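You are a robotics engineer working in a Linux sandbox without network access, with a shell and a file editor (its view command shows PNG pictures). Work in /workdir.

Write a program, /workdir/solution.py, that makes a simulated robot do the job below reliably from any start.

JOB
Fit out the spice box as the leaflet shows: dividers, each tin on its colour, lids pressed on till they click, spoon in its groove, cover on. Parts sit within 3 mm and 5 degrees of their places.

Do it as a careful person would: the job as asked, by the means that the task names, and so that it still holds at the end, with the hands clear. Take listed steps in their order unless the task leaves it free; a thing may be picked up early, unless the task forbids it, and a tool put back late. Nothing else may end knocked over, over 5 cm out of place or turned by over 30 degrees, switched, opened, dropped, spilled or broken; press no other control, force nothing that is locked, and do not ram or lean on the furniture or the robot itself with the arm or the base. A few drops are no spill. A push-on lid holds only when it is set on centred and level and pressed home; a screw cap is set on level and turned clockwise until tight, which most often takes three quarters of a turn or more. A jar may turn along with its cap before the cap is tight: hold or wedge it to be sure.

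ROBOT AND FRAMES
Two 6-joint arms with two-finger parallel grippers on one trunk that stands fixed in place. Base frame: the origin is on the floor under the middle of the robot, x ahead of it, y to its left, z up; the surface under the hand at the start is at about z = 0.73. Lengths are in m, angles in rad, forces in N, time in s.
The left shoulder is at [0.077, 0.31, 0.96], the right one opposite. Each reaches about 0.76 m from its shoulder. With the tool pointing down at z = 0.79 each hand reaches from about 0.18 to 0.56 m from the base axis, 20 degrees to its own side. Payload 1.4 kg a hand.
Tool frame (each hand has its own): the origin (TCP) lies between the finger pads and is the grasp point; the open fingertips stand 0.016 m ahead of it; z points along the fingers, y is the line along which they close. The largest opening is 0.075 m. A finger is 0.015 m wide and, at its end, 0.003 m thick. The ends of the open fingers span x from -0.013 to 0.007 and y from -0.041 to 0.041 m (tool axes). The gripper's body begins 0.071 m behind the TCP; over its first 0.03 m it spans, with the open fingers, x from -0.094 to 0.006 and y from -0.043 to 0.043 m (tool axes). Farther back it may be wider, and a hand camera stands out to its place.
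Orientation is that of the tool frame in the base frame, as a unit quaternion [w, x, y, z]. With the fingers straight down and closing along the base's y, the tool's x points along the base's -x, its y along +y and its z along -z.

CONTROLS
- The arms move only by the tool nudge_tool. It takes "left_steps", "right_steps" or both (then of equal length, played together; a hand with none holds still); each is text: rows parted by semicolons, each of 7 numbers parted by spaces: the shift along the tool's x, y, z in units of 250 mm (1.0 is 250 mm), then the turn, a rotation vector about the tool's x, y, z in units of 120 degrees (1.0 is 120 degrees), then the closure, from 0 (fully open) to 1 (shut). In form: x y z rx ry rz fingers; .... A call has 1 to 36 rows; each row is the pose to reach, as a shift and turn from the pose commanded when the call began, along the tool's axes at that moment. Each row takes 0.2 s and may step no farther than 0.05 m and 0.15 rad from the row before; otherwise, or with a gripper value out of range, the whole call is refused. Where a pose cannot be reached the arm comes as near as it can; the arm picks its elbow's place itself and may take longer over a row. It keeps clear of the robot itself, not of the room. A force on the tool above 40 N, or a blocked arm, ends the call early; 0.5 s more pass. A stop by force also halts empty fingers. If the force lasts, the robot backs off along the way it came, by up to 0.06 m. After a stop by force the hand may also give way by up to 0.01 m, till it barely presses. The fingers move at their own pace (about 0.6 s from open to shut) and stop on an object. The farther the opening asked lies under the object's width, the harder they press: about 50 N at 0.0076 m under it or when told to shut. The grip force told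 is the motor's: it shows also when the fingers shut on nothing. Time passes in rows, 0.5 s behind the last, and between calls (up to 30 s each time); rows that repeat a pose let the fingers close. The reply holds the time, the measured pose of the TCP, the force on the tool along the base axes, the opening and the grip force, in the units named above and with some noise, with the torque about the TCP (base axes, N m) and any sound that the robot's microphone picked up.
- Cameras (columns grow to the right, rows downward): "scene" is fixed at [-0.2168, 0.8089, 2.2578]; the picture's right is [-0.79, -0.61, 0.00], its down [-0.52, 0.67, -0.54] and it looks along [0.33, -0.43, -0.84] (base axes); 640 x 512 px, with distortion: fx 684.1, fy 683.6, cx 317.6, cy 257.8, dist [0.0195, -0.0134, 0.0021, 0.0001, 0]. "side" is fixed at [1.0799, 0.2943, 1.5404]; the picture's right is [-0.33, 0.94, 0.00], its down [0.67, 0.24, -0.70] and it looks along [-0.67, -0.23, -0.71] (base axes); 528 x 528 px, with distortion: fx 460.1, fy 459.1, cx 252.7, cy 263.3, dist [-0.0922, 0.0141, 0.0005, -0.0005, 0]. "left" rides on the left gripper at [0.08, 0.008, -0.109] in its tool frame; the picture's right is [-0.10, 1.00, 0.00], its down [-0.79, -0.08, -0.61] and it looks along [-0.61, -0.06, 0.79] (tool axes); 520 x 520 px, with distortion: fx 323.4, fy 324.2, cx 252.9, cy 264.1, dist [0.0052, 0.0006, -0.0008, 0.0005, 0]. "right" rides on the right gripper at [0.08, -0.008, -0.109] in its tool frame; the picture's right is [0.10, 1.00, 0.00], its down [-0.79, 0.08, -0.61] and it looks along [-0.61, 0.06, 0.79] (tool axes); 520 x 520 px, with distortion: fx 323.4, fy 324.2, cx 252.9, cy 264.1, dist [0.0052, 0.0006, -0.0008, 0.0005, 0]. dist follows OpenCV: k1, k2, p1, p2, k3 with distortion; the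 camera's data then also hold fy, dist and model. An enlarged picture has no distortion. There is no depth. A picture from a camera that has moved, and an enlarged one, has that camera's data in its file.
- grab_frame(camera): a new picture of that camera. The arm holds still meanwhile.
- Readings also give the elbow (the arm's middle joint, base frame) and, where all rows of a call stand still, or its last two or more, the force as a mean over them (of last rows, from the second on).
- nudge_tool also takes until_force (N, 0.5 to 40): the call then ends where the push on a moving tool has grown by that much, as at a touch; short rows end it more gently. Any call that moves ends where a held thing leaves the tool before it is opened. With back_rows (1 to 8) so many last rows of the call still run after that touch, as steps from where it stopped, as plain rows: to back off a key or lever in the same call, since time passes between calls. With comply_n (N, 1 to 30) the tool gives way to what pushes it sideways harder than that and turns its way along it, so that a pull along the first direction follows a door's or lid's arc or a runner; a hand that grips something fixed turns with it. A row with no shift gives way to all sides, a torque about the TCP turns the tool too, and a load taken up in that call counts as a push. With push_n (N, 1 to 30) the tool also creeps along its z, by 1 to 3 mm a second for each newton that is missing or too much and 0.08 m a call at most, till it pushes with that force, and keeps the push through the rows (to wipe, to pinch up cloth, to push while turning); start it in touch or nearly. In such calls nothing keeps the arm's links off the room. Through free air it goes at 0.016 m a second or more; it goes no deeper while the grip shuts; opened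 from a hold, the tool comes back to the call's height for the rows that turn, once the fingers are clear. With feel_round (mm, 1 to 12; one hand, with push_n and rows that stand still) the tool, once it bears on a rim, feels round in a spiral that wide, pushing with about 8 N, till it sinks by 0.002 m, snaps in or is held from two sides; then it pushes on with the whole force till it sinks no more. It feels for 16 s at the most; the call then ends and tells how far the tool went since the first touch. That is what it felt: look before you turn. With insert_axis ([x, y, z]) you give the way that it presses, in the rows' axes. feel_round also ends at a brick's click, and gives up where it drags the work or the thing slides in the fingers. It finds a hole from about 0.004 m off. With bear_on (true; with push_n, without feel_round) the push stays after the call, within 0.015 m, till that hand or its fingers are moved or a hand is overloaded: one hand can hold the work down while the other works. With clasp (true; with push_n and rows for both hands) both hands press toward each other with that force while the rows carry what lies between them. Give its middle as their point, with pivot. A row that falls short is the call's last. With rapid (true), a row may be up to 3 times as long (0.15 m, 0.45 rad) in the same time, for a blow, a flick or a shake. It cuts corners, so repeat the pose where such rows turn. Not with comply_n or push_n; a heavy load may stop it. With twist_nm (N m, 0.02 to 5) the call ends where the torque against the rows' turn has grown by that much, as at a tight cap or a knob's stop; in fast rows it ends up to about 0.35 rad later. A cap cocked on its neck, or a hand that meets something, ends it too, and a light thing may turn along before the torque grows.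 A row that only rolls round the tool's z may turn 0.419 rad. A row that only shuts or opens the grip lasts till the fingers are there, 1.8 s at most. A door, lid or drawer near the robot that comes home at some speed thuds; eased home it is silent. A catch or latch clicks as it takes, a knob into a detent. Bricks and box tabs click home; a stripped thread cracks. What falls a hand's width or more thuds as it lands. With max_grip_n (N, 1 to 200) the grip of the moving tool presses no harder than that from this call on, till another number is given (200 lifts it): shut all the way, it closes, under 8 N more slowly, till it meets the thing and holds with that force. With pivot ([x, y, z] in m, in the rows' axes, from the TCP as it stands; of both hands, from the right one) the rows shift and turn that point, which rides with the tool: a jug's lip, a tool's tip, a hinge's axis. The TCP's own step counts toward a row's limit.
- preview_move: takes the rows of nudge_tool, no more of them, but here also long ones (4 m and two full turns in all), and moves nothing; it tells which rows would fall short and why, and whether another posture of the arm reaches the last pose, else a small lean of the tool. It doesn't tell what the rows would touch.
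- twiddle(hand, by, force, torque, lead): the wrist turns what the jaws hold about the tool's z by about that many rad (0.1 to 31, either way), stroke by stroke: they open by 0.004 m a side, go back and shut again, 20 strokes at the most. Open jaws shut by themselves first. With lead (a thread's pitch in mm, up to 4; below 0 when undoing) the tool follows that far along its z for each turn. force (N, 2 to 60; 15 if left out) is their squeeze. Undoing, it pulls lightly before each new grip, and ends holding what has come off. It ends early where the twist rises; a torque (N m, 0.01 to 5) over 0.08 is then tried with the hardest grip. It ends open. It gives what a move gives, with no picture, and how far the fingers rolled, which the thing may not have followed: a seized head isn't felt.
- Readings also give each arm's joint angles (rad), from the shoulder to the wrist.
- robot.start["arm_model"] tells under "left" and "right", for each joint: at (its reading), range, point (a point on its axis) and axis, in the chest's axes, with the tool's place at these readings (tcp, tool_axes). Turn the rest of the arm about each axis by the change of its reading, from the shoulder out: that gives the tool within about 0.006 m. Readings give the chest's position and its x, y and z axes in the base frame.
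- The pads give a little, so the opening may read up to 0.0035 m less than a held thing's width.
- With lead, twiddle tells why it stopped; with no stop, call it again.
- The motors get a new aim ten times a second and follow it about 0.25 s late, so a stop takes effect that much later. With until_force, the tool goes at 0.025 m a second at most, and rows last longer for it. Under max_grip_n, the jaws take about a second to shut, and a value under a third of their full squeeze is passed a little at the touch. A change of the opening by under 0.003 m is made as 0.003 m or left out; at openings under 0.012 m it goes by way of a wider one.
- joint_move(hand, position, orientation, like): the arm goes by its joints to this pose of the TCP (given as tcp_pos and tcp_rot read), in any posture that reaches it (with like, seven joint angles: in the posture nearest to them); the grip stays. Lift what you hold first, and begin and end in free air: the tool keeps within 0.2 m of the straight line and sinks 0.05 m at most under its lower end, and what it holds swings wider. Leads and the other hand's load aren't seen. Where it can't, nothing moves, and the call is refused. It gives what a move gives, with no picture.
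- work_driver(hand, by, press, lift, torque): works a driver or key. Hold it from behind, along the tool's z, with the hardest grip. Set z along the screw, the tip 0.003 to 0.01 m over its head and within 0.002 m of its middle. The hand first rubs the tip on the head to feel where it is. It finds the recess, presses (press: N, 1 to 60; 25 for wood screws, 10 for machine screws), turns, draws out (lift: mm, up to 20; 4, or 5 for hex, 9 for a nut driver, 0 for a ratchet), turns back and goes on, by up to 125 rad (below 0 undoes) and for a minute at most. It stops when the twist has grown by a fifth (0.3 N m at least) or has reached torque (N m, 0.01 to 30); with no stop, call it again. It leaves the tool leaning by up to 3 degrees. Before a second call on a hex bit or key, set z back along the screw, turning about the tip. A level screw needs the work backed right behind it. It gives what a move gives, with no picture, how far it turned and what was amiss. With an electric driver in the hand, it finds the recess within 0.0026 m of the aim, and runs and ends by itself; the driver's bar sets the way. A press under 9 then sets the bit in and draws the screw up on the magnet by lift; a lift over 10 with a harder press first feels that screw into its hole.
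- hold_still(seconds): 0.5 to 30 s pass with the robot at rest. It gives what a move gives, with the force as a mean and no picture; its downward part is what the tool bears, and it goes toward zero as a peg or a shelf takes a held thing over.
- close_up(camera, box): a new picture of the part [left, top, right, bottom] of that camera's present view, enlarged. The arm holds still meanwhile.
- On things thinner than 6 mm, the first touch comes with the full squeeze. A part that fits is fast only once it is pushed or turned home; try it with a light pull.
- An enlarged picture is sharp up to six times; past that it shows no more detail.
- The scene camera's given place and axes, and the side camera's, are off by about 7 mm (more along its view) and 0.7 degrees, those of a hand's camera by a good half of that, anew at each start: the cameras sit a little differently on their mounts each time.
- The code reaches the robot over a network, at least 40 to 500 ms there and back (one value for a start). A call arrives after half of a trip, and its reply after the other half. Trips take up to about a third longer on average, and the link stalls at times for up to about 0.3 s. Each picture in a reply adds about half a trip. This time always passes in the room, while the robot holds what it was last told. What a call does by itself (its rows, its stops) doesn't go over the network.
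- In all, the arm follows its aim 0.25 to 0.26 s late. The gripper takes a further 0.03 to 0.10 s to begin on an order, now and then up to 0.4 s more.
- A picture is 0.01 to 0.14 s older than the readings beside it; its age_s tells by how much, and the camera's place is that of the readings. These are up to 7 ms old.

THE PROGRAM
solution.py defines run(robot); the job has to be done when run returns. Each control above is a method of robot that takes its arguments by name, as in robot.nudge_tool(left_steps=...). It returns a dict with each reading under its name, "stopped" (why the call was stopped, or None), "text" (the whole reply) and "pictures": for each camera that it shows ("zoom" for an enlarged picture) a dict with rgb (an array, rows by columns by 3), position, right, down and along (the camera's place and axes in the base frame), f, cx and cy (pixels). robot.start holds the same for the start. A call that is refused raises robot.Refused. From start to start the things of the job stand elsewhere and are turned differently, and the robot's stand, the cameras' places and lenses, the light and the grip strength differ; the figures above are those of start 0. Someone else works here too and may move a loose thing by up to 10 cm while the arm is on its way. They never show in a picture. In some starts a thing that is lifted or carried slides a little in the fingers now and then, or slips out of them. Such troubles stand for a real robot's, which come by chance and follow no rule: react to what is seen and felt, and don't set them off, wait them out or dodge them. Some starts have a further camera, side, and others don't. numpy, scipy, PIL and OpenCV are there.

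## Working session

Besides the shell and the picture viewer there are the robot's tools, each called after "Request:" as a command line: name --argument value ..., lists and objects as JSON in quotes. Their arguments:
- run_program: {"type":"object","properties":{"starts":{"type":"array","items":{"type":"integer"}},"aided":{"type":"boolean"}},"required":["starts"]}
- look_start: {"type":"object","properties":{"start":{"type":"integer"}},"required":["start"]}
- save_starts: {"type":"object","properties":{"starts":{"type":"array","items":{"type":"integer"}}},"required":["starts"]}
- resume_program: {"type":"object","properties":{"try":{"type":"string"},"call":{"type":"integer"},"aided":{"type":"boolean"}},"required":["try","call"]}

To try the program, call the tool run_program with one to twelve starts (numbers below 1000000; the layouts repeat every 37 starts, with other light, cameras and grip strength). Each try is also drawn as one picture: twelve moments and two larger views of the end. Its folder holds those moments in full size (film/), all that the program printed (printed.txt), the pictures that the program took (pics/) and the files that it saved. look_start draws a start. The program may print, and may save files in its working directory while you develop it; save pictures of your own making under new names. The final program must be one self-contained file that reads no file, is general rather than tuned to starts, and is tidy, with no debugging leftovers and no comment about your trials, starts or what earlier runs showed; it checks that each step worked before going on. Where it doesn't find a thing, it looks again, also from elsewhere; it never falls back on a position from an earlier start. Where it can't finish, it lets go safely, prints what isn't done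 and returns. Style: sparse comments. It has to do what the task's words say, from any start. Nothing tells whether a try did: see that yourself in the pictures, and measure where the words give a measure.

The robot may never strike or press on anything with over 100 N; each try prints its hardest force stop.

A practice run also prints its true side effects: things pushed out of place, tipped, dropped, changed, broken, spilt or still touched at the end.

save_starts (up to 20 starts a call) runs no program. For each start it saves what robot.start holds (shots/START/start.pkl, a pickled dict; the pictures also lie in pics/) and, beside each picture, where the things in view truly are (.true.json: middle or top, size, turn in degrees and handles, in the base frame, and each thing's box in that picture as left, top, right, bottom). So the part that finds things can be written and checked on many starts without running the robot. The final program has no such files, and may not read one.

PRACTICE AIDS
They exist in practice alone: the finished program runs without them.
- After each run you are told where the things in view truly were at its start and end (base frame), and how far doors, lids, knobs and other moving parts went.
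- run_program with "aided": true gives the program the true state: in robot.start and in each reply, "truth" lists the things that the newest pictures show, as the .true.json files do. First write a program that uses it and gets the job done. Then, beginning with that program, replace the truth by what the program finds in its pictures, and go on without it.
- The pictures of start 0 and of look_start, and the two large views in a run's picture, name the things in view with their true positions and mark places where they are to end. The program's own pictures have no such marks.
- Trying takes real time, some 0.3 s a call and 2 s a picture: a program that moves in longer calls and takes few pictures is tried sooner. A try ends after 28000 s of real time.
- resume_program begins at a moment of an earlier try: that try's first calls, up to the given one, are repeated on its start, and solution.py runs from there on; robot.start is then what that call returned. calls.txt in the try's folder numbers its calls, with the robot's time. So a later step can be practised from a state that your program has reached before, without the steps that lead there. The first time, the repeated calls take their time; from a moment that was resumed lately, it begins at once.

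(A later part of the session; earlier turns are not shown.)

```bash
cd /workdir && cat src/arm.py; cat devkit.py src/main.py; cat build.py
```

```text
from kin import *  #dev
from shapes import *  #dev

OPEN = 0.075
ROW = np.array([0.25] * 3 + [np.radians(120)] * 3)
MASSES = np.array([0, 1.4, 0.98, 0.46, 0.35, 0.7])
# Errors of an arm: six joint zeros, the give of four joints under load, and the place and tilt of its foot.
ERROR_MEAN = np.r_[np.radians([0, 0.26, -0.77, 0.3, 0, 0, 0.05, 0.13, 0.54, 1]), 0.002, -0.001, -0.0027, 0, -0.0145]
ERROR_SPREAD = np.r_[np.radians([0.5, 0.25, 0.3, 2.5, 2, 2.5, 0.02, 0.07, 0.1, 0.2]), 0.012, 0.004, 0.002, 0.004, 0.006]
# How far each joint may rest from its aim, held by friction.
PLAY = np.radians([0.15, 0.25, 0.3, 0.48, 0.5, 0.53])

# The plate that carries the arms, as the motors keep clear of it and as the cameras see it.
PLATE = np.array([[-0.3, -0.46, 0.79], [0.15, 0.46, 0.86]])
PLATE_POINTS = lattice(PLATE[0], PLATE[1] + [0.018, 0, 0], 0.02)
# How far each joint gives under a torque, per N m.
GIVE = np.radians([0.15, 0.22, 0.32, 6.0, 6.4, 5.7])


class Trouble(Exception):
    pass


class Missing(Trouble):
    def __init__(self, thing):
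        super().__init__(f"the {thing.name} is not where it was")
        self.thing = thing


def raised(T, height):
    return frame(UP * height) @ T


class Link:
    """The robot, with its latest readings."""

    def __init__(self, robot):
        self.robot, self.last, self.sounds, self.unsure = robot, robot.start, "", set()

    def call(self, control, **arguments):
        try:
            reply = getattr(self.robot, control)(**arguments)
        except self.robot.Refused as refusal:
            raise Trouble(f"{control} was refused: {refusal}")
        if "left_tcp_pos" in reply:
            self.last = reply
        self.sounds += str(reply.get("heard") or "")
        return reply


class Arm:
    """One arm. Poses are true poses of the TCP unless they are called told."""

    def __init__(self, link, name):
        self.link, self.name = link, name
        self.chain = Chain(link.last, name)
        self.mount = MOUNT[name]
        self.errors = ERROR_MEAN.copy()
        self.aim = self.told()
        self.lens, self.skew, self.holding = None, np.eye(4), 0
        self.closure = float(np.clip(1 - self.reading("opening") / OPEN, 0, 1))

    def reading(self, what):
        return self.link.last[f"{self.name}_{what}"]

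    def told(self):
        return frame(self.reading("tcp_pos"), from_quat(self.reading("tcp_rot")))

    def sensitivity(self, told):
        """The tool's shift and turn, in base axes, for each of the arm's errors."""
        q = self.chain.joints(told)
        P, A, T = self.chain.axes(q)
        centres = np.array([P[0], (P[1] + P[2]) / 2, (P[2] + P[3]) / 2, (P[3] + P[4]) / 2, P[5],
                            apply(T, [-0.03, 0, -0.11])])
        torque = [A[i] @ np.cross(MASSES[i:] @ (centres[i:] - P[i]), -9.81 * UP) for i in range(1, 5)]
        J = np.vstack([np.cross(A, T[:3, 3] - P).T, A.T])
        tilt = np.vstack([np.cross(np.eye(3)[:2], T[:3, 3] - P[0]).T, np.eye(3)[:, :2]])
        return q, np.hstack([J, J[:, 1:5] * torque, np.eye(6)[:, :3], tilt]), np.array(torque)

    def mounting(self):
        foot = frame(self.chain.point[0])
        return foot @ twist(np.r_[self.errors[10:], 0]) @ inv(foot)

    def true(self, told):
        q, _, torque = self.sensitivity(told)
        bent = q + self.errors[:6] + np.r_[0, self.errors[6:10] * torque, 0]
        return self.skew @ self.mounting() @ self.chain.fk(bent) @ inv(self.chain.fk(q)) @ told

    def order(self, T):
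        told = T
        for _ in range(3):
            told = told @ inv(self.true(told)) @ T
        return told

    def pose(self):
        return self.true(self.told())

    def posture(self, T):
        return self.chain.joints(inv(self.mounting()) @ T)

    def slack(self, T):
        q = self.posture(T)
        return min(self.chain.slack(q - self.errors[:6]), self.chain.slack(q) + 0.05)

    def span(self, T):
        """How far T is from the shoulder, seen from above."""
        return float(np.linalg.norm(T[:2, 3] - self.chain.base))

    def reaches(self, T, margin=0.06):
        return self.slack(T) > margin

    def berth(self, T, P):
        """The gap that the motors reckon between these points of the hand, on its way down, and the robot itself."""
        if T[0, 3] > 0.39:
            return 0.05
        P = apply(self.chain.fk(self.posture(T) - self.errors[:6]), P)
        shoulder = np.maximum(np.linalg.norm(P[:, :2] - self.chain.base, axis=1) - 0.045, PLATE[1, 2] - P[:, 2])
        plate = np.maximum((P - PLATE[1]).max(1), (PLATE[0] - P)[:, 1])
        return float(np.minimum(plate, shoulder).min())

    def blinded(self, T):
        """How far the plate stands in the camera's way to the fingers' place at T, from a little over it."""
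        eye, (front, _, top) = apply(raised(T, 0.05), self.mount[:3, 3]), PLATE_POINTS.max(0)
        return max(front + 0.015 - np.interp(top, [T[2, 3], eye[2]], [T[0, 3], eye[0]]), 0)

    def within_reach(self, T):
        """T, drawn in toward the shoulder or pushed out as far as it takes to reach it."""
        out = np.r_[unit(T[:2, 3] - self.chain.base), 0]
        for shift in np.r_[0, np.outer(np.arange(0.005, 0.2, 0.005), [-1, 1]).ravel()]:
            if self.reaches(frame(out * shift) @ T):
                return frame(out * shift) @ T
        return None

    def nearest(self, T):
        T = self.within_reach(T)
        if T is None:
            raise Trouble(f"a pose is out of the {self.name} arm's reach")
        return T

    def route(self, A, B, step=0.035):
        """Poses from A to B that turn about the vertical as far as they can, so that a load stays upright."""
        w, _, _, z = to_quat(B[:3, :3] @ A[:3, :3].T)
        turn = wrap(2 * np.arctan2(z, w))
        for turn in (turn, turn - 2 * np.pi * np.sign(turn)):
            rest = rotvec(A[:3, :3].T @ rot(-UP * turn) @ B[:3, :3])
            n = int(max(np.linalg.norm(B[:3, 3] - A[:3, 3]) / step, (abs(turn) + np.linalg.norm(rest)) / 0.13)) + 1
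            path = [frame(A[:3, 3] + (B[:3, 3] - A[:3, 3]) * s, rot(UP * turn * s) @ A[:3, :3] @ rot(rest * s))
                    for s in np.arange(1, n) / n]
            path = [T if self.reaches(T, 0.02) else self.within_reach(T) for T in path]
            if all(T is not None for T in path):
                return path + [B]
        raise Trouble(f"the {self.name} arm finds no way")

    def send(self, aims):
        """Play told poses as rows."""
        rows = [self.aim]
        for T in aims:
            d = untwist(inv(rows[-1]) @ T)
            n = int(max(np.linalg.norm(d[:3]) / 0.045, np.linalg.norm(d[3:]) / 0.145)) + 1
            rows += [rows[-1] @ twist(d * k / n) for k in range(1, n + 1)]
        for first in range(1, len(rows), 36):
            part = rows[first:first + 36]
            text = "; ".join(" ".join(f"{v:.5f}" for v in [*untwist(inv(self.aim) @ T) / ROW, self.closure])
                             for T in part)
            reply = self.link.call("nudge_tool", **{f"{self.name}_steps": text})
            self.aim, short = part[-1], reply["stopped"] or "out of reach" in reply["text"]
            if short:
                __import__("devkit").note("SHORT", reply["text"].split("\n")[0][:200])  #dev
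                self.aim = self.told()
                self.link.unsure |= {"left", "right"} if reply["stopped"] else {self.name}
            if self.reading("opening") < self.holding:
                raise Trouble(f"the {self.name} hand has lost its hold")
            if reply["stopped"]:
                raise Trouble(reply["stopped"])
            if short:
                return

    def follow(self, path):
        self.send([self.order(T) for T in path])

    def move(self, T, step=0.035, rest=2):
        self.follow(self.route(self.true(self.aim), T, step) + [T] * rest)

    def sync(self):
        """In free air, give the aim anew where a stop or a push has left it unknown."""
        astray = np.abs(self.chain.joints(self.aim) - np.array(self.reading("joint angles"))[JOINTS]) / PLAY
        if self.name in self.link.unsure or astray.max() > 5:
            __import__("devkit").note("  sync", self.name, self.name in self.link.unsure, astray)  #dev
            with contextlib.suppress(Trouble):
                self.link.call("joint_move", hand=self.name, position=self.aim[:3, 3].tolist(),
                               orientation=to_quat(self.aim[:3, :3]), like=self.reading("joint angles"))
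                self.link.unsure.discard(self.name)

    def shaken(self, aims, sizes):
        """Told poses with every joint swung to and fro by so many times its play."""
        swing = PLAY * [1, 0.6, -0.6, 1, 1, 1]
        return [self.chain.fk(self.chain.joints(T) + swing * size * (-1) ** (k // 2))
                for k, (T, size) in enumerate(zip(aims, sizes))]

    def wrist_turns(self, point, shift, yaw=0.0):
        """Turns of the three wrist joints that shift a point of the tool sideways and turn it about the vertical."""
        J = self.chain.jacobian(self.chain.joints(self.aim))
        J[:3] += np.cross(J[3:].T, self.aim[:3, :3] @ point).T
        return np.r_[0, 0, 0, np.linalg.solve(J[[0, 1, 5], 3:], np.r_[shift[:2], yaw])]

    def wiggle(self, aims, point, axes, sizes):
        """Go through told poses while the wrist sways a point along two level axes and about the vertical."""
        k = np.arange(1, len(aims) + 1)
        turns = np.array([self.wrist_turns(point, axes[:3, 0]), self.wrist_turns(point, axes[:3, 1]),
                          self.wrist_turns(point, 0 * UP, 1)])
        waves = np.sin(2 * np.pi * np.outer(k, [1 / 4.3, 1 / 8, 1 / 5.5])) * sizes @ turns
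        fade = np.minimum((len(aims) - k) / 6, 1)
        self.send([self.chain.fk(self.chain.joints(T) + w * f) for T, w, f in zip(aims, waves, fade)])

    def line(self, shift, step):
        n = int(np.linalg.norm(shift) / step) + 1
        return [frame(shift * k / n) @ self.aim for k in range(1, n + 1)]

    def slide(self, shift, step=0.004):
        self.send(self.line(np.asarray(shift, float), step))

    def lag(self, T):
        """T, moved out by as much as the hand trails inward on its way down."""
        return frame(0.0016 * np.r_[unit(T[:2, 3] - self.chain.base), 0]) @ T

    def descend(self, T, height):
        """Come down on T from this height, with the joints freed of their friction and their lag made up for."""
        top = self.nearest(raised(T, height))
        path = [self.order(P) for P in self.route(self.true(self.aim), top, 0.015)]
        path += self.shaken([path[-1]] * 9, np.linspace(2.5, 0, 9))
        self.send(path + [self.order(self.lag(P)) for P in self.route(top, T, 0.005)])

    def trim(self, T, point=(0, 0, 0), level=0.0007, upright=np.inf, tries=6):
        """Bring a point of the tool to where T has it: sideways by the light wrist joints, in height by the shoulder."""
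        last = np.zeros(6)
        for attempt in range(tries + 1):
            now = self.pose()
            miss = np.r_[apply(T, point) - apply(now, point), rotvec(T[:3, :3] @ now[:3, :3].T)[2]]
            high = abs(miss[2]) > upright
            if attempt == tries or (np.hypot(*miss[:2]) < level and abs(miss[3]) < 6 * level and not high):
                return miss
            q, aim = np.array(self.reading("joint angles"))[JOINTS], self.chain.joints(self.aim)
            J = self.chain.jacobian(q)
            J[:3] += np.cross(J[3:].T, now[:3, :3] @ point).T
            rows, joints = ([0, 1, 2, 3], [1, 3, 4, 5]) if high else ([0, 1, 3], [3, 4, 5])
            turn = np.zeros(6)
            turn[joints] = np.clip(np.linalg.solve(J[[0, 1, 2, 5]][np.ix_(rows, joints)], miss[rows]), -0.03, 0.03)
            way = np.sign(turn) * (np.abs(turn) > 0.001)
            ahead = np.where(way == last, np.clip(way * (aim - q), 0.8 * PLAY, 2 * PLAY), 0.8 * PLAY)
            goal, last = np.where(way != 0, q + turn + way * ahead, aim), np.where(way != 0, way, last)
            self.send([self.chain.fk(aim + (goal - aim) * s) for s in (0.6, 1)])

    def pressing(self, aim, point, force):
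        """The aim that makes a point of the tool, at rest under this aim, press straight down with this force."""
        q = self.chain.joints(aim)
        J = self.chain.jacobian(q)
        return self.chain.fk(q - GIVE * force * (J[2] + np.cross(J[3:].T, aim[:3, :3] @ point)[:, 2]))

    def grip(self, opening):
        self.closure = float(np.clip(1 - opening / OPEN, 0, 1))
        self.send([self.aim] * 2)

    def look(self, box=None):
        if box is None:
            view = self.lens = View(self.link.call("grab_frame", camera=self.name)["pictures"][self.name])
        else:
            view = View(self.link.call("close_up", camera=self.name, box=box)["pictures"]["zoom"])
        view.arm, view.opening = self, self.reading("opening")
        self.place(view)
        return view

    def zoom(self, P):
        """An enlarged picture of the points P."""
        uv = self.lens.pixels(apply(inv(self.pose() @ self.mount), P))
        half = np.clip(np.ptp(uv, axis=0).max() / 2 + 4, 44, 250)
        centre = np.clip((uv.min(0) + uv.max(0)) / 2, half, self.lens.w - half)
        return self.look([int(v) for v in (*(centre - half), *(centre + half))])

    def place(self, view):
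        """Give a view its true pose and mark what the gripper and the plate hide."""
        view.tool = self.true(view.told @ inv(MOUNT[self.name]))
        view.T = view.tool @ self.mount
        view.blocked[:] = 0
        for part in gripper_parts(view.opening):
            view.block(apply(view.tool, part), 0.02)
        view.block(apply(self.skew @ self.mounting(), PLATE_POINTS), 0.02)
import sys; sys.path.insert(0,'/workdir'); sys.path.insert(0,'/workdir/src')
import pickle, time
class Rec:
    """logs every call"""
    def __init__(s,robot):
        s._r=robot; s.base=0; s.start=robot.start; s.Refused=robot.Refused
        s.log=[('start',{},{k:v for k,v in robot.start.items() if k!='pictures'},0)]; s.t0=time.time()
    def __getattr__(s,name):
        def f(**k):
            r=getattr(s._r,name)(**k)
            s.log.append((name,k,{a:b for a,b in r.items() if a!='pictures'},time.time()-s.t0)); return r
        return f
    def count(s): return len(s.log)-1+s.base
    def save(s): pickle.dump(s.log,open('log.pkl','wb'))
import os, glob, traceback, numpy as np
np.set_printoptions(precision=1,suppress=True,linewidth=170)
def key(r): return '_'.join('%.4f'%v for v in [r['t']/100,*r['left_tcp_pos'],*r['right_tcp_pos']])
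def checkpoint(job,name):
    """pickle the job with the number of calls made so far"""
    R=job.link.robot
    if R.log[-1][0] in('grab_frame','close_up'): job.link.call('hold_still',seconds=.5)
    job.debug=None; job.world.tried=[]
    if job.trip is not None: job.trip.views=None
    job.__dict__.pop('after',None)
    for a in job.arms:
        if a.lens is not None: a.lens=__import__('copy').copy(a.lens); a.lens.rgb=a.lens.img=a.lens.tones=a.lens.blocked=None
    job.link.robot=None; last=job.link.last; job.link.last={k:v for k,v in last.items() if k not in('pictures','truth')}
    n=len(R.log)-1+R.base; os.makedirs('/workdir/ck',exist_ok=True)
    pickle.dump((job,n,name),open(f'/workdir/ck/{key(last)}.pkl','wb')); job.link.robot=R; job.link.last=last
    print(f'{name}@{n}',end=' ',flush=True)
def restore(R):
    if R.start['t']==0: return None
    vec=lambda k:np.array(k.split('_'),float); me=vec(key(R.start))
    f=min(glob.glob('/workdir/ck/*.pkl'),key=lambda f:np.linalg.norm(vec(os.path.basename(f)[:-4])-me)); print('restored, off by %.4f'%np.linalg.norm(vec(os.path.basename(f)[:-4])-me))
    job,R.base,name=pickle.load(open(f,'rb')); job.link.robot=R; job.link.last=R.start; job.stage=name; return job
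def mm(d): return ' '.join(f'{v:.1f}' for v in np.r_[np.asarray(d[:3])*1e3,np.degrees(d[3:])])
def harness(f):
    def run(robot):
        R=Rec(robot)
        try: f(R)
        except Exception: print('\n'.join(traceback.format_exc().splitlines()[-7:]))
        finally: R.save()
    return run
def refresh(J):
    """take shapes, grasps and the like from the current code"""
    import job
    class S: start=J.start0; Refused=Exception
    N=job.Job(S())
    for a,b in zip(J.world.things,N.world.things):
        for k,v in b.__dict__.items():
            if k not in('T','done','riders','last','tin','fast','tries') and not (a.kind=='lid' and k in('seat','name')) or k not in a.__dict__: a.__dict__[k]=v
    for a,b in [(J,N),(J.link,N.link),(J.world,N.world),*zip(J.arms,N.arms)]:
        for k,v in b.__dict__.items(): a.__dict__.setdefault(k,v)
    for a in J.arms:
        if a.lens is None: a.look()
def begin(R):
    import job
    J=restore(R)
    if J is None:
        J=job.Job(R); J.start0={k:v for k,v in R.start.items() if k not in('pictures','truth')}; J.survey(); checkpoint(J,'S')
    else: refresh(J)
    job.Job.after=lambda s,t: t.done and checkpoint(s,t.kind[0]+str(s.world.parts.index(t)))
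    return J

def note(*words): print(*words,file=open('notes.txt','a'))
def snap(job,fits):
    import cv2
    from core import apply
    ims={}
    for f in fits:
        k=0
        for t in getattr(f,'traces',[]):
            im=ims.setdefault(id(t.view),np.ascontiguousarray((255*(t.view.img[:,:,::-1]/255)**.75).astype(np.uint8)))
            g=f.good[k:k+len(t.P)] if f.count else np.zeros(len(t.P),bool); k+=len(t.P)
            uv=t.view.project(apply(f.T,t.P)) if f is fits[-1] else t.uv
            for (u,v),ok in zip(np.rint(uv).astype(int),g):
                if 0<=v<im.shape[0] and 0<=u<im.shape[1]: im[v,u]=((0,255,0) if ok else (255,0,255)) if f is fits[-1] else ((255,255,0) if ok else (0,0,255))
    if ims: cv2.imwrite('d%04d.png'%job.link.robot.count(),np.hstack([cv2.resize(i,(520,520)) for i in ims.values()]))
def which(R):
    d=[np.linalg.norm(np.r_[R.start['left_tcp_pos'],R.start['right_tcp_pos']]-v) for v in np.load('/workdir/tmp/homes.npy')]
    return int(np.argmin(d))
from job import *  #dev


def run(robot):
    job = Job(robot)
    try:
        job.survey()
        job.work()
    except Exception as trouble:
        print(f"Stopped: {trouble}.")
    finally:
        job.leave()
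    left = [thing.name for thing in job.world.todo()]
    print("Not done: " + ", ".join(left) + "." if left else "The spice box is fitted out and covered.")
import re
HEAD='''"""Fit out the spice box: dividers, tins, lids, spoon and cover.

Things are found by their colours and then placed exactly by fitting their edges in the hand cameras' pictures.
One hand carries each part while the other one's camera watches it go into the box.
"""
'''
PARTS=[('core','Geometry and pictures'),('kin','Kinematics'),('fit','Fitting shapes to pictures'),('tones','Colours'),('shapes','Shapes'),
 ('find','Seeking things'),('hunt','Seeking things that have fallen'),('things','The things on the table'),('arm','Moving an arm'),('calib','Calibration'),('plan0','Poses to look from'),('grasps','Grasps'),('job','The job'),('main',None)]
out=HEAD
for k,(name,title) in enumerate(PARTS):
    lines=[l for l in open(f'/workdir/src/{name}.py').read().split('\n') if not l.rstrip().endswith('#dev')]
    text='\n'.join(lines).strip('\n')+'\n'
    if k==0:
        i=text.index('\nUP ='); out+=text[:i]+f'\n# {title}\n'+text[i:]
    else:
        out+='\n\n'+(f'# {title}\n\n' if title else '')+text
out=re.sub(r'\n{4,}','\n\n\n',out)
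assert '#dev' not in out and 'note(' not in out and 'self.said' not in out
compile(out,'solution.py','exec'); open('/workdir/final.py','w').write(out); print(out.count('\n'),'lines; longest',max(map(len,out.split('\n'))))
```

```bash
cd /workdir && cat pipeline.py; cat lg.py; cat tmp/tile.py; awk '{printf "%s:%s:%s ", $1,int($2),substr($4,1,2)}' runs/050_start112/calls.txt; echo; ls runs/050_start112/pics | grep png | tr '\n' ' ' | sed 's/.png//g'
```

```text
import sys; sys.path.insert(0,'/workdir')
from devkit import *
from job import *
@harness
def run(R):
    J=begin(R)
    try: J.work()
    except Trouble as t: print('STOPPED',t)
    J.leave()
    print('left:',[t.name for t in J.world.todo()])
"""lg.py run from to : calls of a run, numbered as in notes"""
import sys,pickle,re
run,a,b=sys.argv[1],int(sys.argv[2]),int(sys.argv[3])
import glob; d=glob.glob(f'/workdir/runs/{run}*')[0]
L=pickle.load(open(d+'/log.pkl','rb')); tot=len([l for l in open(d+'/calls.txt') if l[0].isdigit()]); base=int(open(d+'/calls.txt').read().split('\n')[-2].split()[0])-(len(L)-1)
for i,(name,k,r,t) in enumerate(L):
    if a<=i+base<=b and 't' in r and name not in('grab_frame','close_up'):
        h='right' if 'right_steps' in k or k.get('hand')=='right' else 'left'
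        extra=[l for l in r.get('text','').split('\n') if not re.match(r'(t:|left_|right_|chest|left joints|right joints|truth)',l)]
        print(i+base,name[:5],h[0],len(k.get(h+'_steps','').split(';')),r['t'],r[h+'_tcp_pos'],r[h+'_wrist_force'],r[h+'_opening'],[round(v,2) for v in r[h+'_joint angles']] if len(sys.argv)>4 else '',*extra)
import sys, cv2, numpy as np
out=sys.argv[1]; cols=int(sys.argv[2]); W=int(sys.argv[3]); fs=sys.argv[4:]
T=[]
for f in fs:
    im=cv2.imread(f); sc=W/max(im.shape[:2]); im=cv2.resize(im,None,fx=sc,fy=sc,interpolation=cv2.INTER_AREA if sc<1 else cv2.INTER_CUBIC)
    T.append((im,f))
H=max(t.shape[0] for t,_ in T)
U=[]
for im,f in T:
    t=np.zeros((H,W,3),np.uint8); t[:im.shape[0],:im.shape[1]]=im[:H,:W]
    cv2.putText(t,f.split('/')[-1][:-4],(3,15),0,0.5,(0,255,255),1); U.append(t)
while len(U)%cols: U.append(np.zeros((H,W,3),np.uint8))
cv2.imwrite(out,np.vstack([np.hstack(U[i:i+cols]) for i in range(0,len(U),cols)]))
1:0:gr 2:1:gr 3:3:nu 4:5:nu 5:5:gr 6:8:nu 7:8:gr 8:11:nu 9:11:gr 10:14:nu 11:15:gr 12:18:nu 13:18:gr 14:22:nu 15:22:gr 16:28:nu 17:28:gr 18:31:nu 19:31:gr 20:36:nu 21:36:gr 22:41:nu 23:43:nu 24:44:gr 25:47:nu 26:47:gr 27:50:nu 28:50:gr 29:53:nu 30:53:gr 31:56:nu 32:57:gr 33:62:nu 34:63:gr 35:66:nu 36:66:gr 37:69:nu 38:69:gr 39:76:nu 40:76:gr 41:81:nu 42:106:nu 43:106:gr 44:111:nu 45:111:gr 46:113:nu 47:115:nu 48:120:nu 49:125:nu 50:125:gr 51:125:cl 52:129:nu 53:130:gr 54:130:cl 55:137:nu 56:138:gr 57:138:cl 58:146:nu 59:146:gr 60:146:cl 61:150:nu 62:150:gr 63:151:cl 64:155:nu 65:155:gr 66:155:cl 67:157:nu 68:160:nu 69:161:gr 70:161:cl 71:169:nu 72:174:nu 73:174:gr 74:179:nu 75:180:gr 76:181:nu 77:183:nu 78:191:nu 79:195:nu 80:196:gr 81:196:cl 82:200:nu 83:200:gr 84:201:cl 85:208:nu 86:209:gr 87:209:cl 88:216:nu 89:217:gr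 90:217:cl 91:225:nu 92:225:gr 93:226:cl 94:229:nu 95:230:gr 96:230:cl 97:234:nu 98:234:gr 99:235:cl 100:239:nu 101:239:gr 102:240:cl 103:245:nu 104:246:nu 105:246:gr 106:247:cl 107:251:nu 108:252:gr 109:252:cl 110:260:nu 111:260:gr 112:260:cl 113:264:nu 114:264:gr 115:265:cl 116:268:nu 117:269:gr 118:269:cl 119:273:nu 120:273:gr 121:274:cl 122:278:nu 123:280:nu 124:280:gr 125:281:cl 126:285:nu 127:285:gr 128:285:cl 129:293:nu 130:293:gr 131:293:cl 132:297:nu 133:297:gr 134:298:cl 135:301:nu 136:302:gr 137:302:cl 138:306:nu 139:306:gr 140:307:cl 141:311:nu 142:312:jo 143:314:nu 144:314:gr 145:315:cl 146:319:nu 147:319:gr 148:319:cl 149:327:nu 150:327:gr 151:328:cl 152:335:nu 153:335:gr 154:336:cl 155:339:nu 156:340:gr 157:340:cl 158:344:nu 159:344:gr 160:345:cl 161:348:nu 162:349:jo 163:351:nu 164:351:gr 165:351:cl 166:356:nu 167:356:gr 168:356:cl 169:364:nu 170:364:gr 171:365:cl 172:372:nu 173:372:gr 174:373:cl 175:376:nu 176:377:gr 177:377:cl 178:381:nu 179:381:gr 180:382:cl 181:385:nu 182:386:gr 183:386:cl 184:389:nu 185:392:nu 186:393:jo 187:396:nu 188:396:gr 189:397:cl 190:400:nu 191:401:jo 192:405:nu 193:409:nu 194:410:jo 195:410:gr 196:414:nu 197:414:gr 198:417:nu 199:418:jo 200:419:nu 201:420:nu 202:421:jo 203:422:nu 204:424:nu 205:425:jo 206:426:nu 207:427:nu 208:428:jo 209:429:nu 210:430:nu 211:431:jo 212:432:nu 213:434:nu 214:435:jo 215:436:nu 216:437:nu 217:438:jo 218:439:nu 219:440:nu 220:442:jo 221:443:nu 222:444:nu 223:445:jo 224:446:nu 225:447:nu 226:448:jo 227:449:nu 228:451:nu 229:452:jo 230:453:nu 231:454:nu 232:455:jo 233:456:nu 234:457:nu 235:459:nu 236:460:nu 237:462:nu 238:463:jo 239:464:nu 240:465:jo 241:466:nu 242:467:nu 243:468:jo 244:469:nu 245:471:nu 246:472:jo 247:473:nu 248:474:nu 249:475:jo 250:476:nu 251:482:nu 252:487:nu 253:488:nu 254:491:nu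 255:497:nu 256:501:nu 
000_left 000_right 000_scene 000_side 001_left 002_right 006_left 008_left 011_left 013_left 016_left 018_left 021_left 023_left 026_left 030_right 033_right 035_right 038_right 040_right 043_right 045_right 048_right 051_right 055_left 057_left 064_left 065_zoom 068_left 069_zoom 072_left 073_zoom 076_left 077_zoom 079_left 080_zoom 083_left 084_zoom 087_left 088_zoom 092_left 095_left 101_left 102_zoom 104_left 105_zoom 108_left 109_zoom 111_left 112_zoom 115_left 116_zoom 118_left 119_zoom 121_left 122_zoom 125_left 126_zoom 129_left 130_zoom 132_left 134_zoom 136_left 137_zoom 139_left 140_zoom 143_left 144_zoom 146_left 147_zoom 150_left 151_zoom 154_left 155_zoom 157_left 158_zoom 160_left 161_zoom 164_left 165_zoom 167_left 168_zoom 172_left 173_zoom 176_left 177_zoom 179_left 180_zoom 182_left 183_zoom 186_left 187_zoom 189_left 190_zoom 194_left 195_zoom 198_left 199_zoom 201_left 202_zoom 204_left 205_zoom 208_left 209_zoom 211_left 212_zoom 214_left 215_zoom 220_left 222_zoom 228_right 230_right 
```

```bash
cd /workdir && cat src/things.py; sed -n 286,294p src/job.py
```

```text
from hunt import *  #dev

RESTING = [0.02, 0.02, 0.002, 0.004, 0.004, 0.3]
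FALLEN = [0.01, 0.01, 0.01, 0.15, 0.15, 0.15]


def turns(count, period=2 * np.pi):
    return np.arange(count) * period / count


# For each kind of thing that is not round: the turns at which to seek its pattern, and the poses that look alike in it.
SWEEPS = {"box": (turns(60), [np.eye(4)]),
          "rack": (turns(24, np.pi), [flat(0, y, 0, yaw) for y in (0, 0.034, -0.034) for yaw in turns(2)]),
          "spoon": (turns(90), [flat(0, 0, 0, yaw) for yaw in turns(2)]),
          "cover": (turns(24, np.pi), [flat(0, 0, 0, yaw) for yaw in turns(2, np.pi)])}
INSET = {"box": 0.02, "rack": 0.02, "cover": 0.02, "spoon": 0.0025}


class Thing:
    """Something on the table, with its pose T while that is known, and its seat in the box if it has one.

    It is astray while it lies tipped or on top of something.
    """

    def __init__(self, kind, shape, pattern=None, radius=0.024, symmetry=24, seat=None, name=None, skin=None):
        self.kind, self.name, self.shape, self.pattern, self.skin = kind, name or kind, shape, pattern, skin
        self.radius, self.symmetry, self.seat = radius, turns(symmetry), seat
        self.T = self.last = self.tin = None
        self.done = self.fast = self.astray = False
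        self.tries, self.faults, self.riders = 0, 0, {}

    def put(self, T):
        self.T = T
        for rider, seat in self.riders.items():
            rider.put(None if T is None else T @ seat)

    def stand(self, T):
        """T without the tilt that the thing would not keep in a grip."""
        return T if self.astray and self.kind in ("tin", "lid", "cover") else upright(T, self.kind == "spoon")

    def carry(self, rider, T):
        self.riders[rider] = inv(self.T) @ T
        rider.put(T)

    def load(self):
        """This thing and all that it carries."""
        return [self] + [t for rider in self.riders for t in rider.load()]

    def turned_round(self, T):
        """The pose with the ends of a tin swapped, and its label where it was."""
        return T @ frame([0, 0, 0.0385], rot([np.pi, 0, 0]))

    def outline(self, T):
        """The shape to fit at the pose T."""
        if self.kind == "tin" and T[2, 2] < 0.9:
            return tin_shape(self.colour, True)

        def parts(thing, T):
            return [(thing.shape, T)] + [p for rider, seat in thing.riders.items() for p in parts(rider, T @ seat)]
        return Group(parts(self, np.eye(4)))


class World:
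    """The things, where they stand, and the room that they leave."""

    def __init__(self):
        self.box = Thing("box", box_shape(), FRAME_PATTERN, 0.1, 1)
        self.rack = Thing("rack", rack_shape(), RACK_PATTERN, 0.055, 1)
        self.leaflet = Thing("leaflet", leaflet_shape(), LEAFLET_PATTERN, 0.2, 1)
        self.dividers = [Thing("divider", divider_shape(0.09, (-0.03, 0.03)), None, 0.09, 2, flat(0, 0), "long divider")]
        self.dividers += [Thing("divider", divider_shape(0.06), None, 0.06, 2, flat(x, 0, 0, np.pi / 2), "short divider")
                          for x in (0.03, -0.03)]
        self.tins = [Thing("tin", tin_shape(colour), tin_pattern(colour), seat=flat(*at), name=f"{colour} tin",
                           skin=tin_skin(colour))
                     for colour, at in SPOTS.items()]
        for tin, colour in zip(self.tins, SPOTS):
            tin.colour = colour
        self.lids = [Thing("lid", lid_shape(), LID_PATTERN, skin=LID_SKIN) for _ in SPOTS]
        self.spoon = Thing("spoon", spoon_shape(), SPOON_PATTERN, 0.054, 1, flat(0, -0.079, 0.02), skin=SPOON_SKIN)
        self.cover = Thing("cover", cover_shape(), COVER_PATTERN, 0.13, 2, flat(0, -0.0182, 0.02), skin=COVER_SKIN)
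        self.rack.riders = {d: flat(0, y, 0.006) for d, y in zip(self.dividers, (0.034, 0, -0.034))}
        self.parts = [*self.dividers, *self.tins, *self.lids, self.spoon, self.cover]
        self.things = [self.box, self.leaflet, self.rack, *self.parts]
        self.wall, self.mishaps = AREA[2], []

    def todo(self):
        return [t for t in self.parts if not t.done]

    def filled(self):
        """The world as it will be with the lidded tins in the box."""
        later = copy.copy(self)
        later.things = [self.box, self.leaflet, self.cover, *map(copy.copy, self.tins)]
        for tin in later.things[3:]:
            tin.T = self.box.T @ tin.seat @ flat(0, 0, 0.016)
        return later

    def take(self, thing):
        for t in self.things:
            t.riders.pop(thing, None)
        thing.put(None)
        thing.astray = False

    def lose(self, thing):
        if thing.T is not None:
            thing.last = thing.T
        self.take(thing)

    def stow(self, thing, T):
        """Note that a thing stands at T in the box; a lid that is fast has taken its tin along."""
        if thing.fast:
            self.box.carry(thing.tin, T @ flat(0, 0, -NECK))
        (thing.tin or self.box).carry(thing, T)

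    def offset(self, thing):
        return inv(self.box.T @ thing.seat) @ thing.T

    def placed(self, thing):
        """Whether a thing stands near enough to its seat; the slots centre a divider that is down in them."""
        X = self.offset(thing)
        turned = len(thing.symmetry) < 3 and abs(wrap(yaw_of(X), 2 * np.pi / len(thing.symmetry))) > 0.065
        near = 0.004 if thing.kind == "divider" else min(0.0019 + 0.0001 * thing.tries, 0.0025)
        return not turned and np.hypot(*X[:2, 3]) < near

    def misgiving(self, T):
        """What speaks against a pose of the tool that is like one at which something went wrong."""
        cost = 0.0
        for bad in self.mishaps:
            X = inv(bad) @ T
            tips = (np.sum(X[:3, 3] ** 2) + 0.02 ** 2 * (1 - X[1, 1] ** 2)) / 0.013 ** 2
            cost += 0.5 * np.exp(-tips) * (1 + np.exp(-(3 - np.trace(X[:3, :3])) / 0.2 ** 2))
        return cost

    def others(self, *these):
        return [t for t in self.things if t.T is not None and t not in these]

    def scene(self, *without):
        return [(t.shape, t.T) for t in self.others(self.leaflet, *without)]

    def around(self, thing, T):
        """Shapes and poses of what may hide a thing at T."""
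        return [(t.shape, t.T) for t in self.others(self.leaflet, thing.tin, *thing.load())
                if np.linalg.norm(t.T[:2, 3] - T[:2, 3]) < t.radius + thing.radius + 0.1]

    def distance(self, P, things):
        gap = np.full(len(P), 1.0)
        for t in things:
            near = np.linalg.norm(P[:, :2] - t.T[:2, 3], axis=1) < 1.5 * t.radius + 0.09
            if near.any():
                gap[near] = np.minimum(gap[near], t.shape.distance(apply(inv(t.T), P[near])))
        return gap

    def clearance(self, P, room, *ignored):
        """The least gap between points, less the room that each wants, and anything around."""
        fixed = np.minimum(P[:, 1] - self.wall - 0.01, P[:, 2] - TABLE + 0.006)
        return float(np.min(np.minimum(fixed, self.distance(P, self.others(*ignored))) - room))

    def headroom(self, T):
        """The gap between a hand at T, with what it may hold, and the leaflet or the wall."""
        P = apply(T, np.vstack([hand_points(0.075)[0][::3], lattice((-0.025,) * 3, (0.025, 0.025, 0.04), 0.03)]))
        leaflet = [] if self.leaflet.T is None else [self.leaflet]
        return float(min(self.distance(P, leaflet).min(), P[:, 1].min() - self.wall))

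    def best_views(self, thing, T, views, count):
        def worth(view):
            P = apply(T, thing.shape.rows[::4, 0])
            seen = view.clear(view.project(P)) & (apply(inv(view.T), P)[:, 2] > 0.03)
            return seen.mean() ** 2 * unit(view.T[:3, 3] - T[:3, 3])[2] / np.linalg.norm(view.T[:3, 3] - T[:3, 3])
        return [v for v in sorted(views, key=worth, reverse=True)[:count] if worth(v) > 0.05]

    def fit(self, thing, T, view, within=0.012, turn=0.08):
        """Fit a thing that stands on the table to one view."""
        sigma = np.array(FALLEN if thing.astray else RESTING)
        if len(thing.symmetry) > 2:
            sigma[5], turn = 0.001, 0
        if thing is self.spoon and within > 0.015:
            sigma[2:5] = 0.005, 0.1, 0.15
        return Fit([view], thing.outline(T), T, sigma, self.around(thing, T), [within, within, within / 2 * thing.astray, 0, 0, turn])

    def locate(self, thing, plan):
        """Find a thing in the plan's views; returns how sure that is, or 0 where it is not found."""
        solid = self.others(thing, self.spoon, *self.dividers)

        def taken(xy):
            P = np.column_stack([xy, np.full(len(xy), TABLE + 0.005)])
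            return (self.distance(P, solid) < INSET.get(thing.kind, 0.012)) | (xy[:, 1] < self.wall)

        yaws, doubts = SWEEPS.get(thing.kind, ([0.0], [np.eye(4)]))
        sure, places = 0.0, plan.seek(thing.pattern, yaws, 9, taken=taken)
        for k, (score, x, y, yaw) in enumerate(places):
            if score < max(0.42, 0.75 * places[0][0]) or k > 2 and sure > 0.4:
                break
            for doubt in doubts:
                T = flat(x, y, TABLE + FLOOR * (thing is self.box), yaw) @ doubt
                fits = [self.fit(thing, T, view, 0.018, 0.12) for view in self.best_views(thing, T, plan.views, 2)]
                fits = [f for f in fits if f.count > 12 and self.distance(f.T[None, :3, 3] + 0.005 * UP, solid) > 0]
                if fits and score * np.mean([f.support for f in fits]) > sure:
                    sure, best = score * np.mean([f.support for f in fits]), max(fits, key=lambda f: f.support * f.count ** 0.5)
        thing.sure = sure  #dev
        if sure < 0.2:
            return 0.0
        again = self.fit(thing, thing.stand(best.T), best.traces[0].view, 0.018, 0.04)
        thing.put(thing.stand(max(best, again, key=lambda f: f.support).T))
        return sure

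    def guesses(self, thing, views, centre):
        """Poses near this point in which a thing may have come to rest, each with a score."""
        others, found = self.others(thing), [] if thing.T is None else [(0.7, thing.T)]
        if thing.last is not None and thing.last[2, 3] < TABLE + 0.06:
            found += [(0.7, thing.last), (0.7, flat(*thing.last[:2, 3], TABLE + FLOOR, yaw_of(thing.last)))]
        if thing is self.cover:
            found.append((0.7, self.box.T @ thing.seat @ flat(0, 0, 0.008)))
        if thing.skin:
            places = lattice(np.r_[centre[:2] - 0.15, TABLE + 0.005], np.r_[centre[:2] + 0.15, TABLE + 0.125], 0.008)
            alike = [apply(t.T, t.shape.rows[:, 0]) for t in others if t.kind in ("tin", "lid")]
            if thing.kind == "tin":
                found.append((0.7, self.box.T @ thing.seat))
                alike.append(apply(self.box.T @ thing.seat, np.insert(disc(0.023, 0.004), 2, 0, 1)))
            found += Hunt(thing.skin, views, alike).seek(places[self.distance(places, others) > 0.001])
        return found

    def hunt(self, thing, views, centre):
        """Find a thing that may have fallen near this point; returns how sure that is, or 0 where it is not found."""
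        others, thing.astray = self.others(thing), True
        sigma = np.r_[FALLEN[:5], FALLEN[5] if len(thing.symmetry) < 3 else 0.001]

        def tried(score, T):
            scene, shape = self.around(thing, T), thing.outline(T)
            wide = [[0.02, 0.02, 0, 0, 0, 0.1]] * (thing is self.cover)
            for search in (*wide, [0.004, 0.004, 0.006, 0.1, 0.1, 0], [0.002, 0.002, 0.002, 0.05, 0.05, 0]):
                T = Fit(views, shape, T, sigma, scene, search, (0.004, 0.003, 0.002)).T
            fits = [Fit([view], shape, T, sigma / 5, scene) for view in views]
            P = apply(T, thing.shape.rows[:, 0])
            gaps = np.minimum(self.distance(P, others), P[:, 2] - TABLE)
            rests = P[:, 2].min() > TABLE - 0.009 and gaps.min() < 0.016 and self.distance(P.mean(0)[None], others) > -0.004
            worth = score * sum(f.count for f in fits) / (sum(f.sought for f in fits) + 20) * bool(rests)
            self.tried.append((score, worth, gaps.min(), T, fits))  #dev
            return worth, score, T

        found = [tried(*guess) for guess in self.guesses(thing, views, centre)]
        sure, score, T = max(found, key=lambda f: f[0], default=(0, 0, None))
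        if sure and thing.kind == "tin" and T[2, 2] < 0.5:
            sure, score, T = max((sure, score, T), tried(score, thing.turned_round(T)), key=lambda f: f[0])
        if sure < (0.22 if thing.kind in ("tin", "divider") else 0.4):
            thing.astray = False
            return 0.0
        thing.astray = T[2, 2] < np.cos(0.08) or T[2, 3] > TABLE + 0.006 or not thing.skin
        thing.put(T if thing.astray else flat(*T[:2, 3], TABLE, yaw_of(T)))
        return sure

    def review(self, thing, views):
        """Place anew what a thing may have struck as it fell."""
        for t in self.others(thing, self.box, self.leaflet, *self.box.load(), *self.dividers):
            if np.linalg.norm(t.T[:2, 3] - thing.T[:2, 3]) < 0.1 + t.radius + thing.radius:
                fits = [self.fit(t, t.T, view, 0.018) for view in self.best_views(t, t.T, views, 2)]
                fit = max(fits, key=lambda f: f.count, default=None)
                if fit and fit.count > 30 and fit.support > 0.55:
                    t.put(t.stand(fit.T))

    def find_room(self, views):
        """Find the leaflet, and the wall where the table ends on the right."""
        plan = Plan(views, (*AREA[:1], 0.95, -0.7, 0.6), 0.008, 0.25)
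        _, x, y, yaw = plan.seek(LEAFLET_PATTERN, np.linspace(-0.6, 0.6, 31))[0]
        self.leaflet.put(flat(x, y, TABLE, yaw))
        rows = (plan.xy[:, 0, 0] > 0.3) & (plan.xy[:, 0, 0] < 0.7)
        wood = np.percentile(plan.layer("table", 0.0)[rows], 70, axis=0) > 0.5
        self.wall = plan.xy[0, np.argmax(wood), 1]
        if thing in world.rack.riders and within > 0.01:
            fit = world.fit(world.rack, world.rack.T, view, 0.02)
            note(" rack %.2f/%d" % (fit.support, fit.count), mm(untwist(inv(world.rack.T) @ fit.T)))  #dev
            if fit.support < 0.5:
                raise Missing(world.rack)
            world.rack.put(fit.T)
        if thing.kind == "divider":
            fit = Fit([view], thing.shape, thing.T, [0.002, 0.001, 0.0005, 0.003, 0.002, 0.005],
                      world.around(thing, thing.T), [0.003, 0.002, 0, 0, 0, 0], (0.002, 0.001))
```

```bash
cd /workdir/runs/050_start112/pics && ../../../py ../../../tmp/tile.py /workdir/tmp/a.png 6 300 101_left.png 102_zoom.png 111_left.png 112_zoom.png 118_left.png 119_zoom.png 125_left.png 126_zoom.png 132_left.png 134_zoom.png 143_left.png 144_zoom.png 154_left.png 155_zoom.png 164_left.png 165_zoom.png 176_left.png 177_zoom.png 186_left.png 187_zoom.png 204_left.png 205_zoom.png 214_left.png 215_zoom.png
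```

```text
python3.13: can't open file '/workdir/../../../tmp/tile.py': [Errno 2] No such file or directory
```

View /workdir/tmp/a.png

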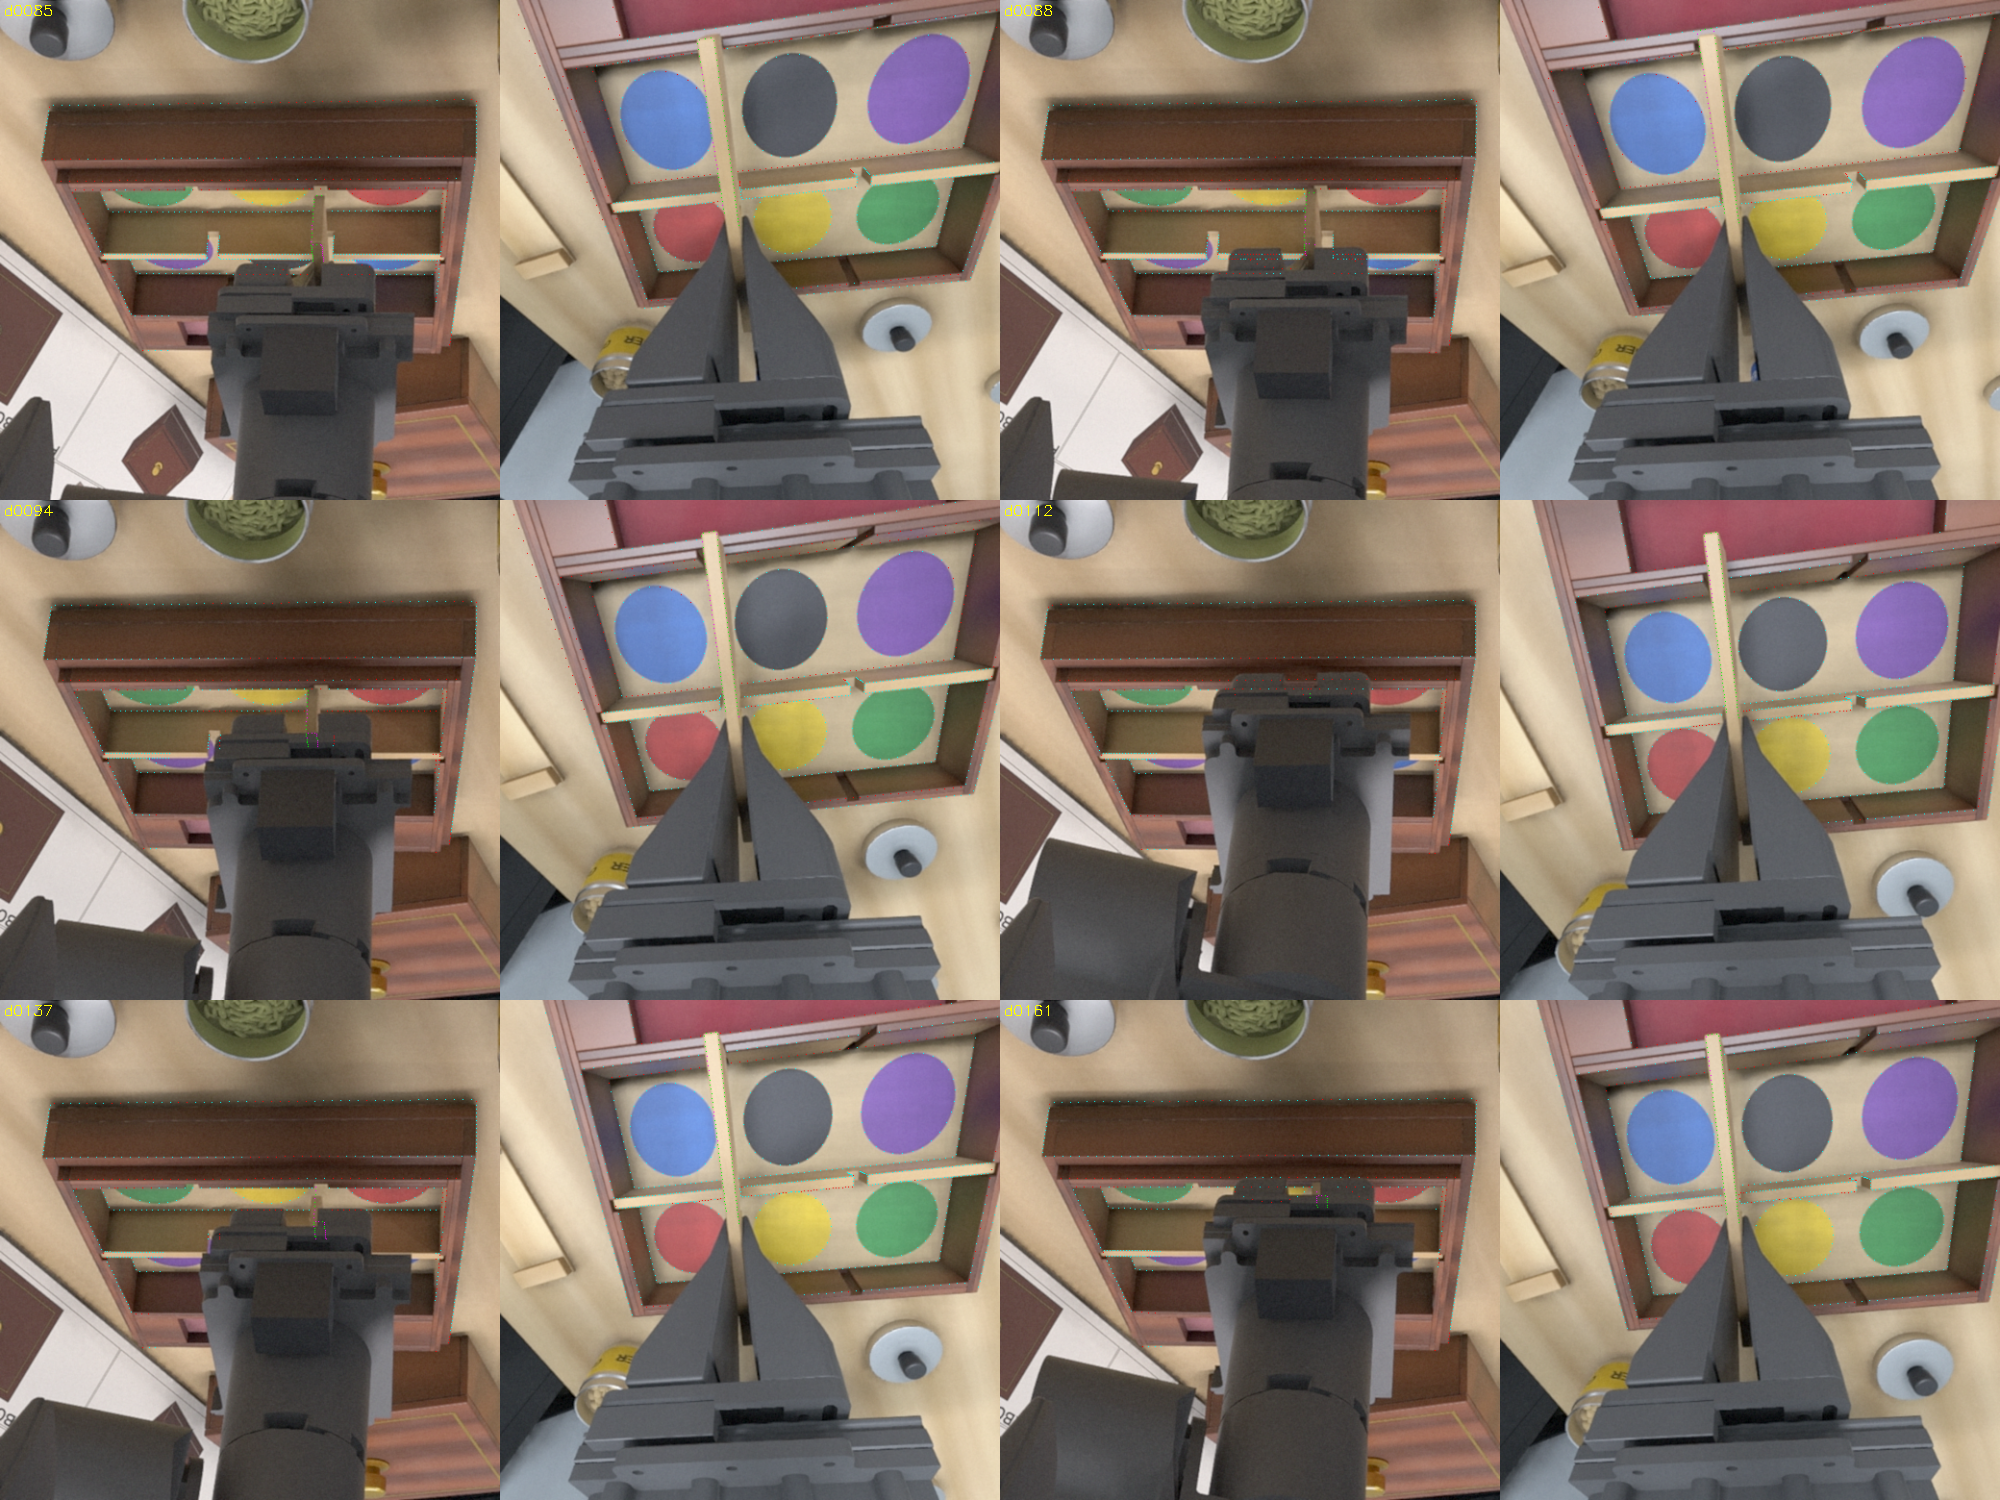

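```bash
cd /workdir && P=runs/050_start112/pics; ./py tmp/tile.py tmp/a.png 6 300 $(for f in 101_left 102_zoom 111_left 112_zoom 118_left 119_zoom 125_left 126_zoom 132_left 134_zoom 143_left 144_zoom 154_left 155_zoom 164_left 165_zoom 176_left 177_zoom 186_left 187_zoom 204_left 205_zoom 214_left 215_zoom; do echo $P/$f.png; done) && echo ok
```

```text
ok
```

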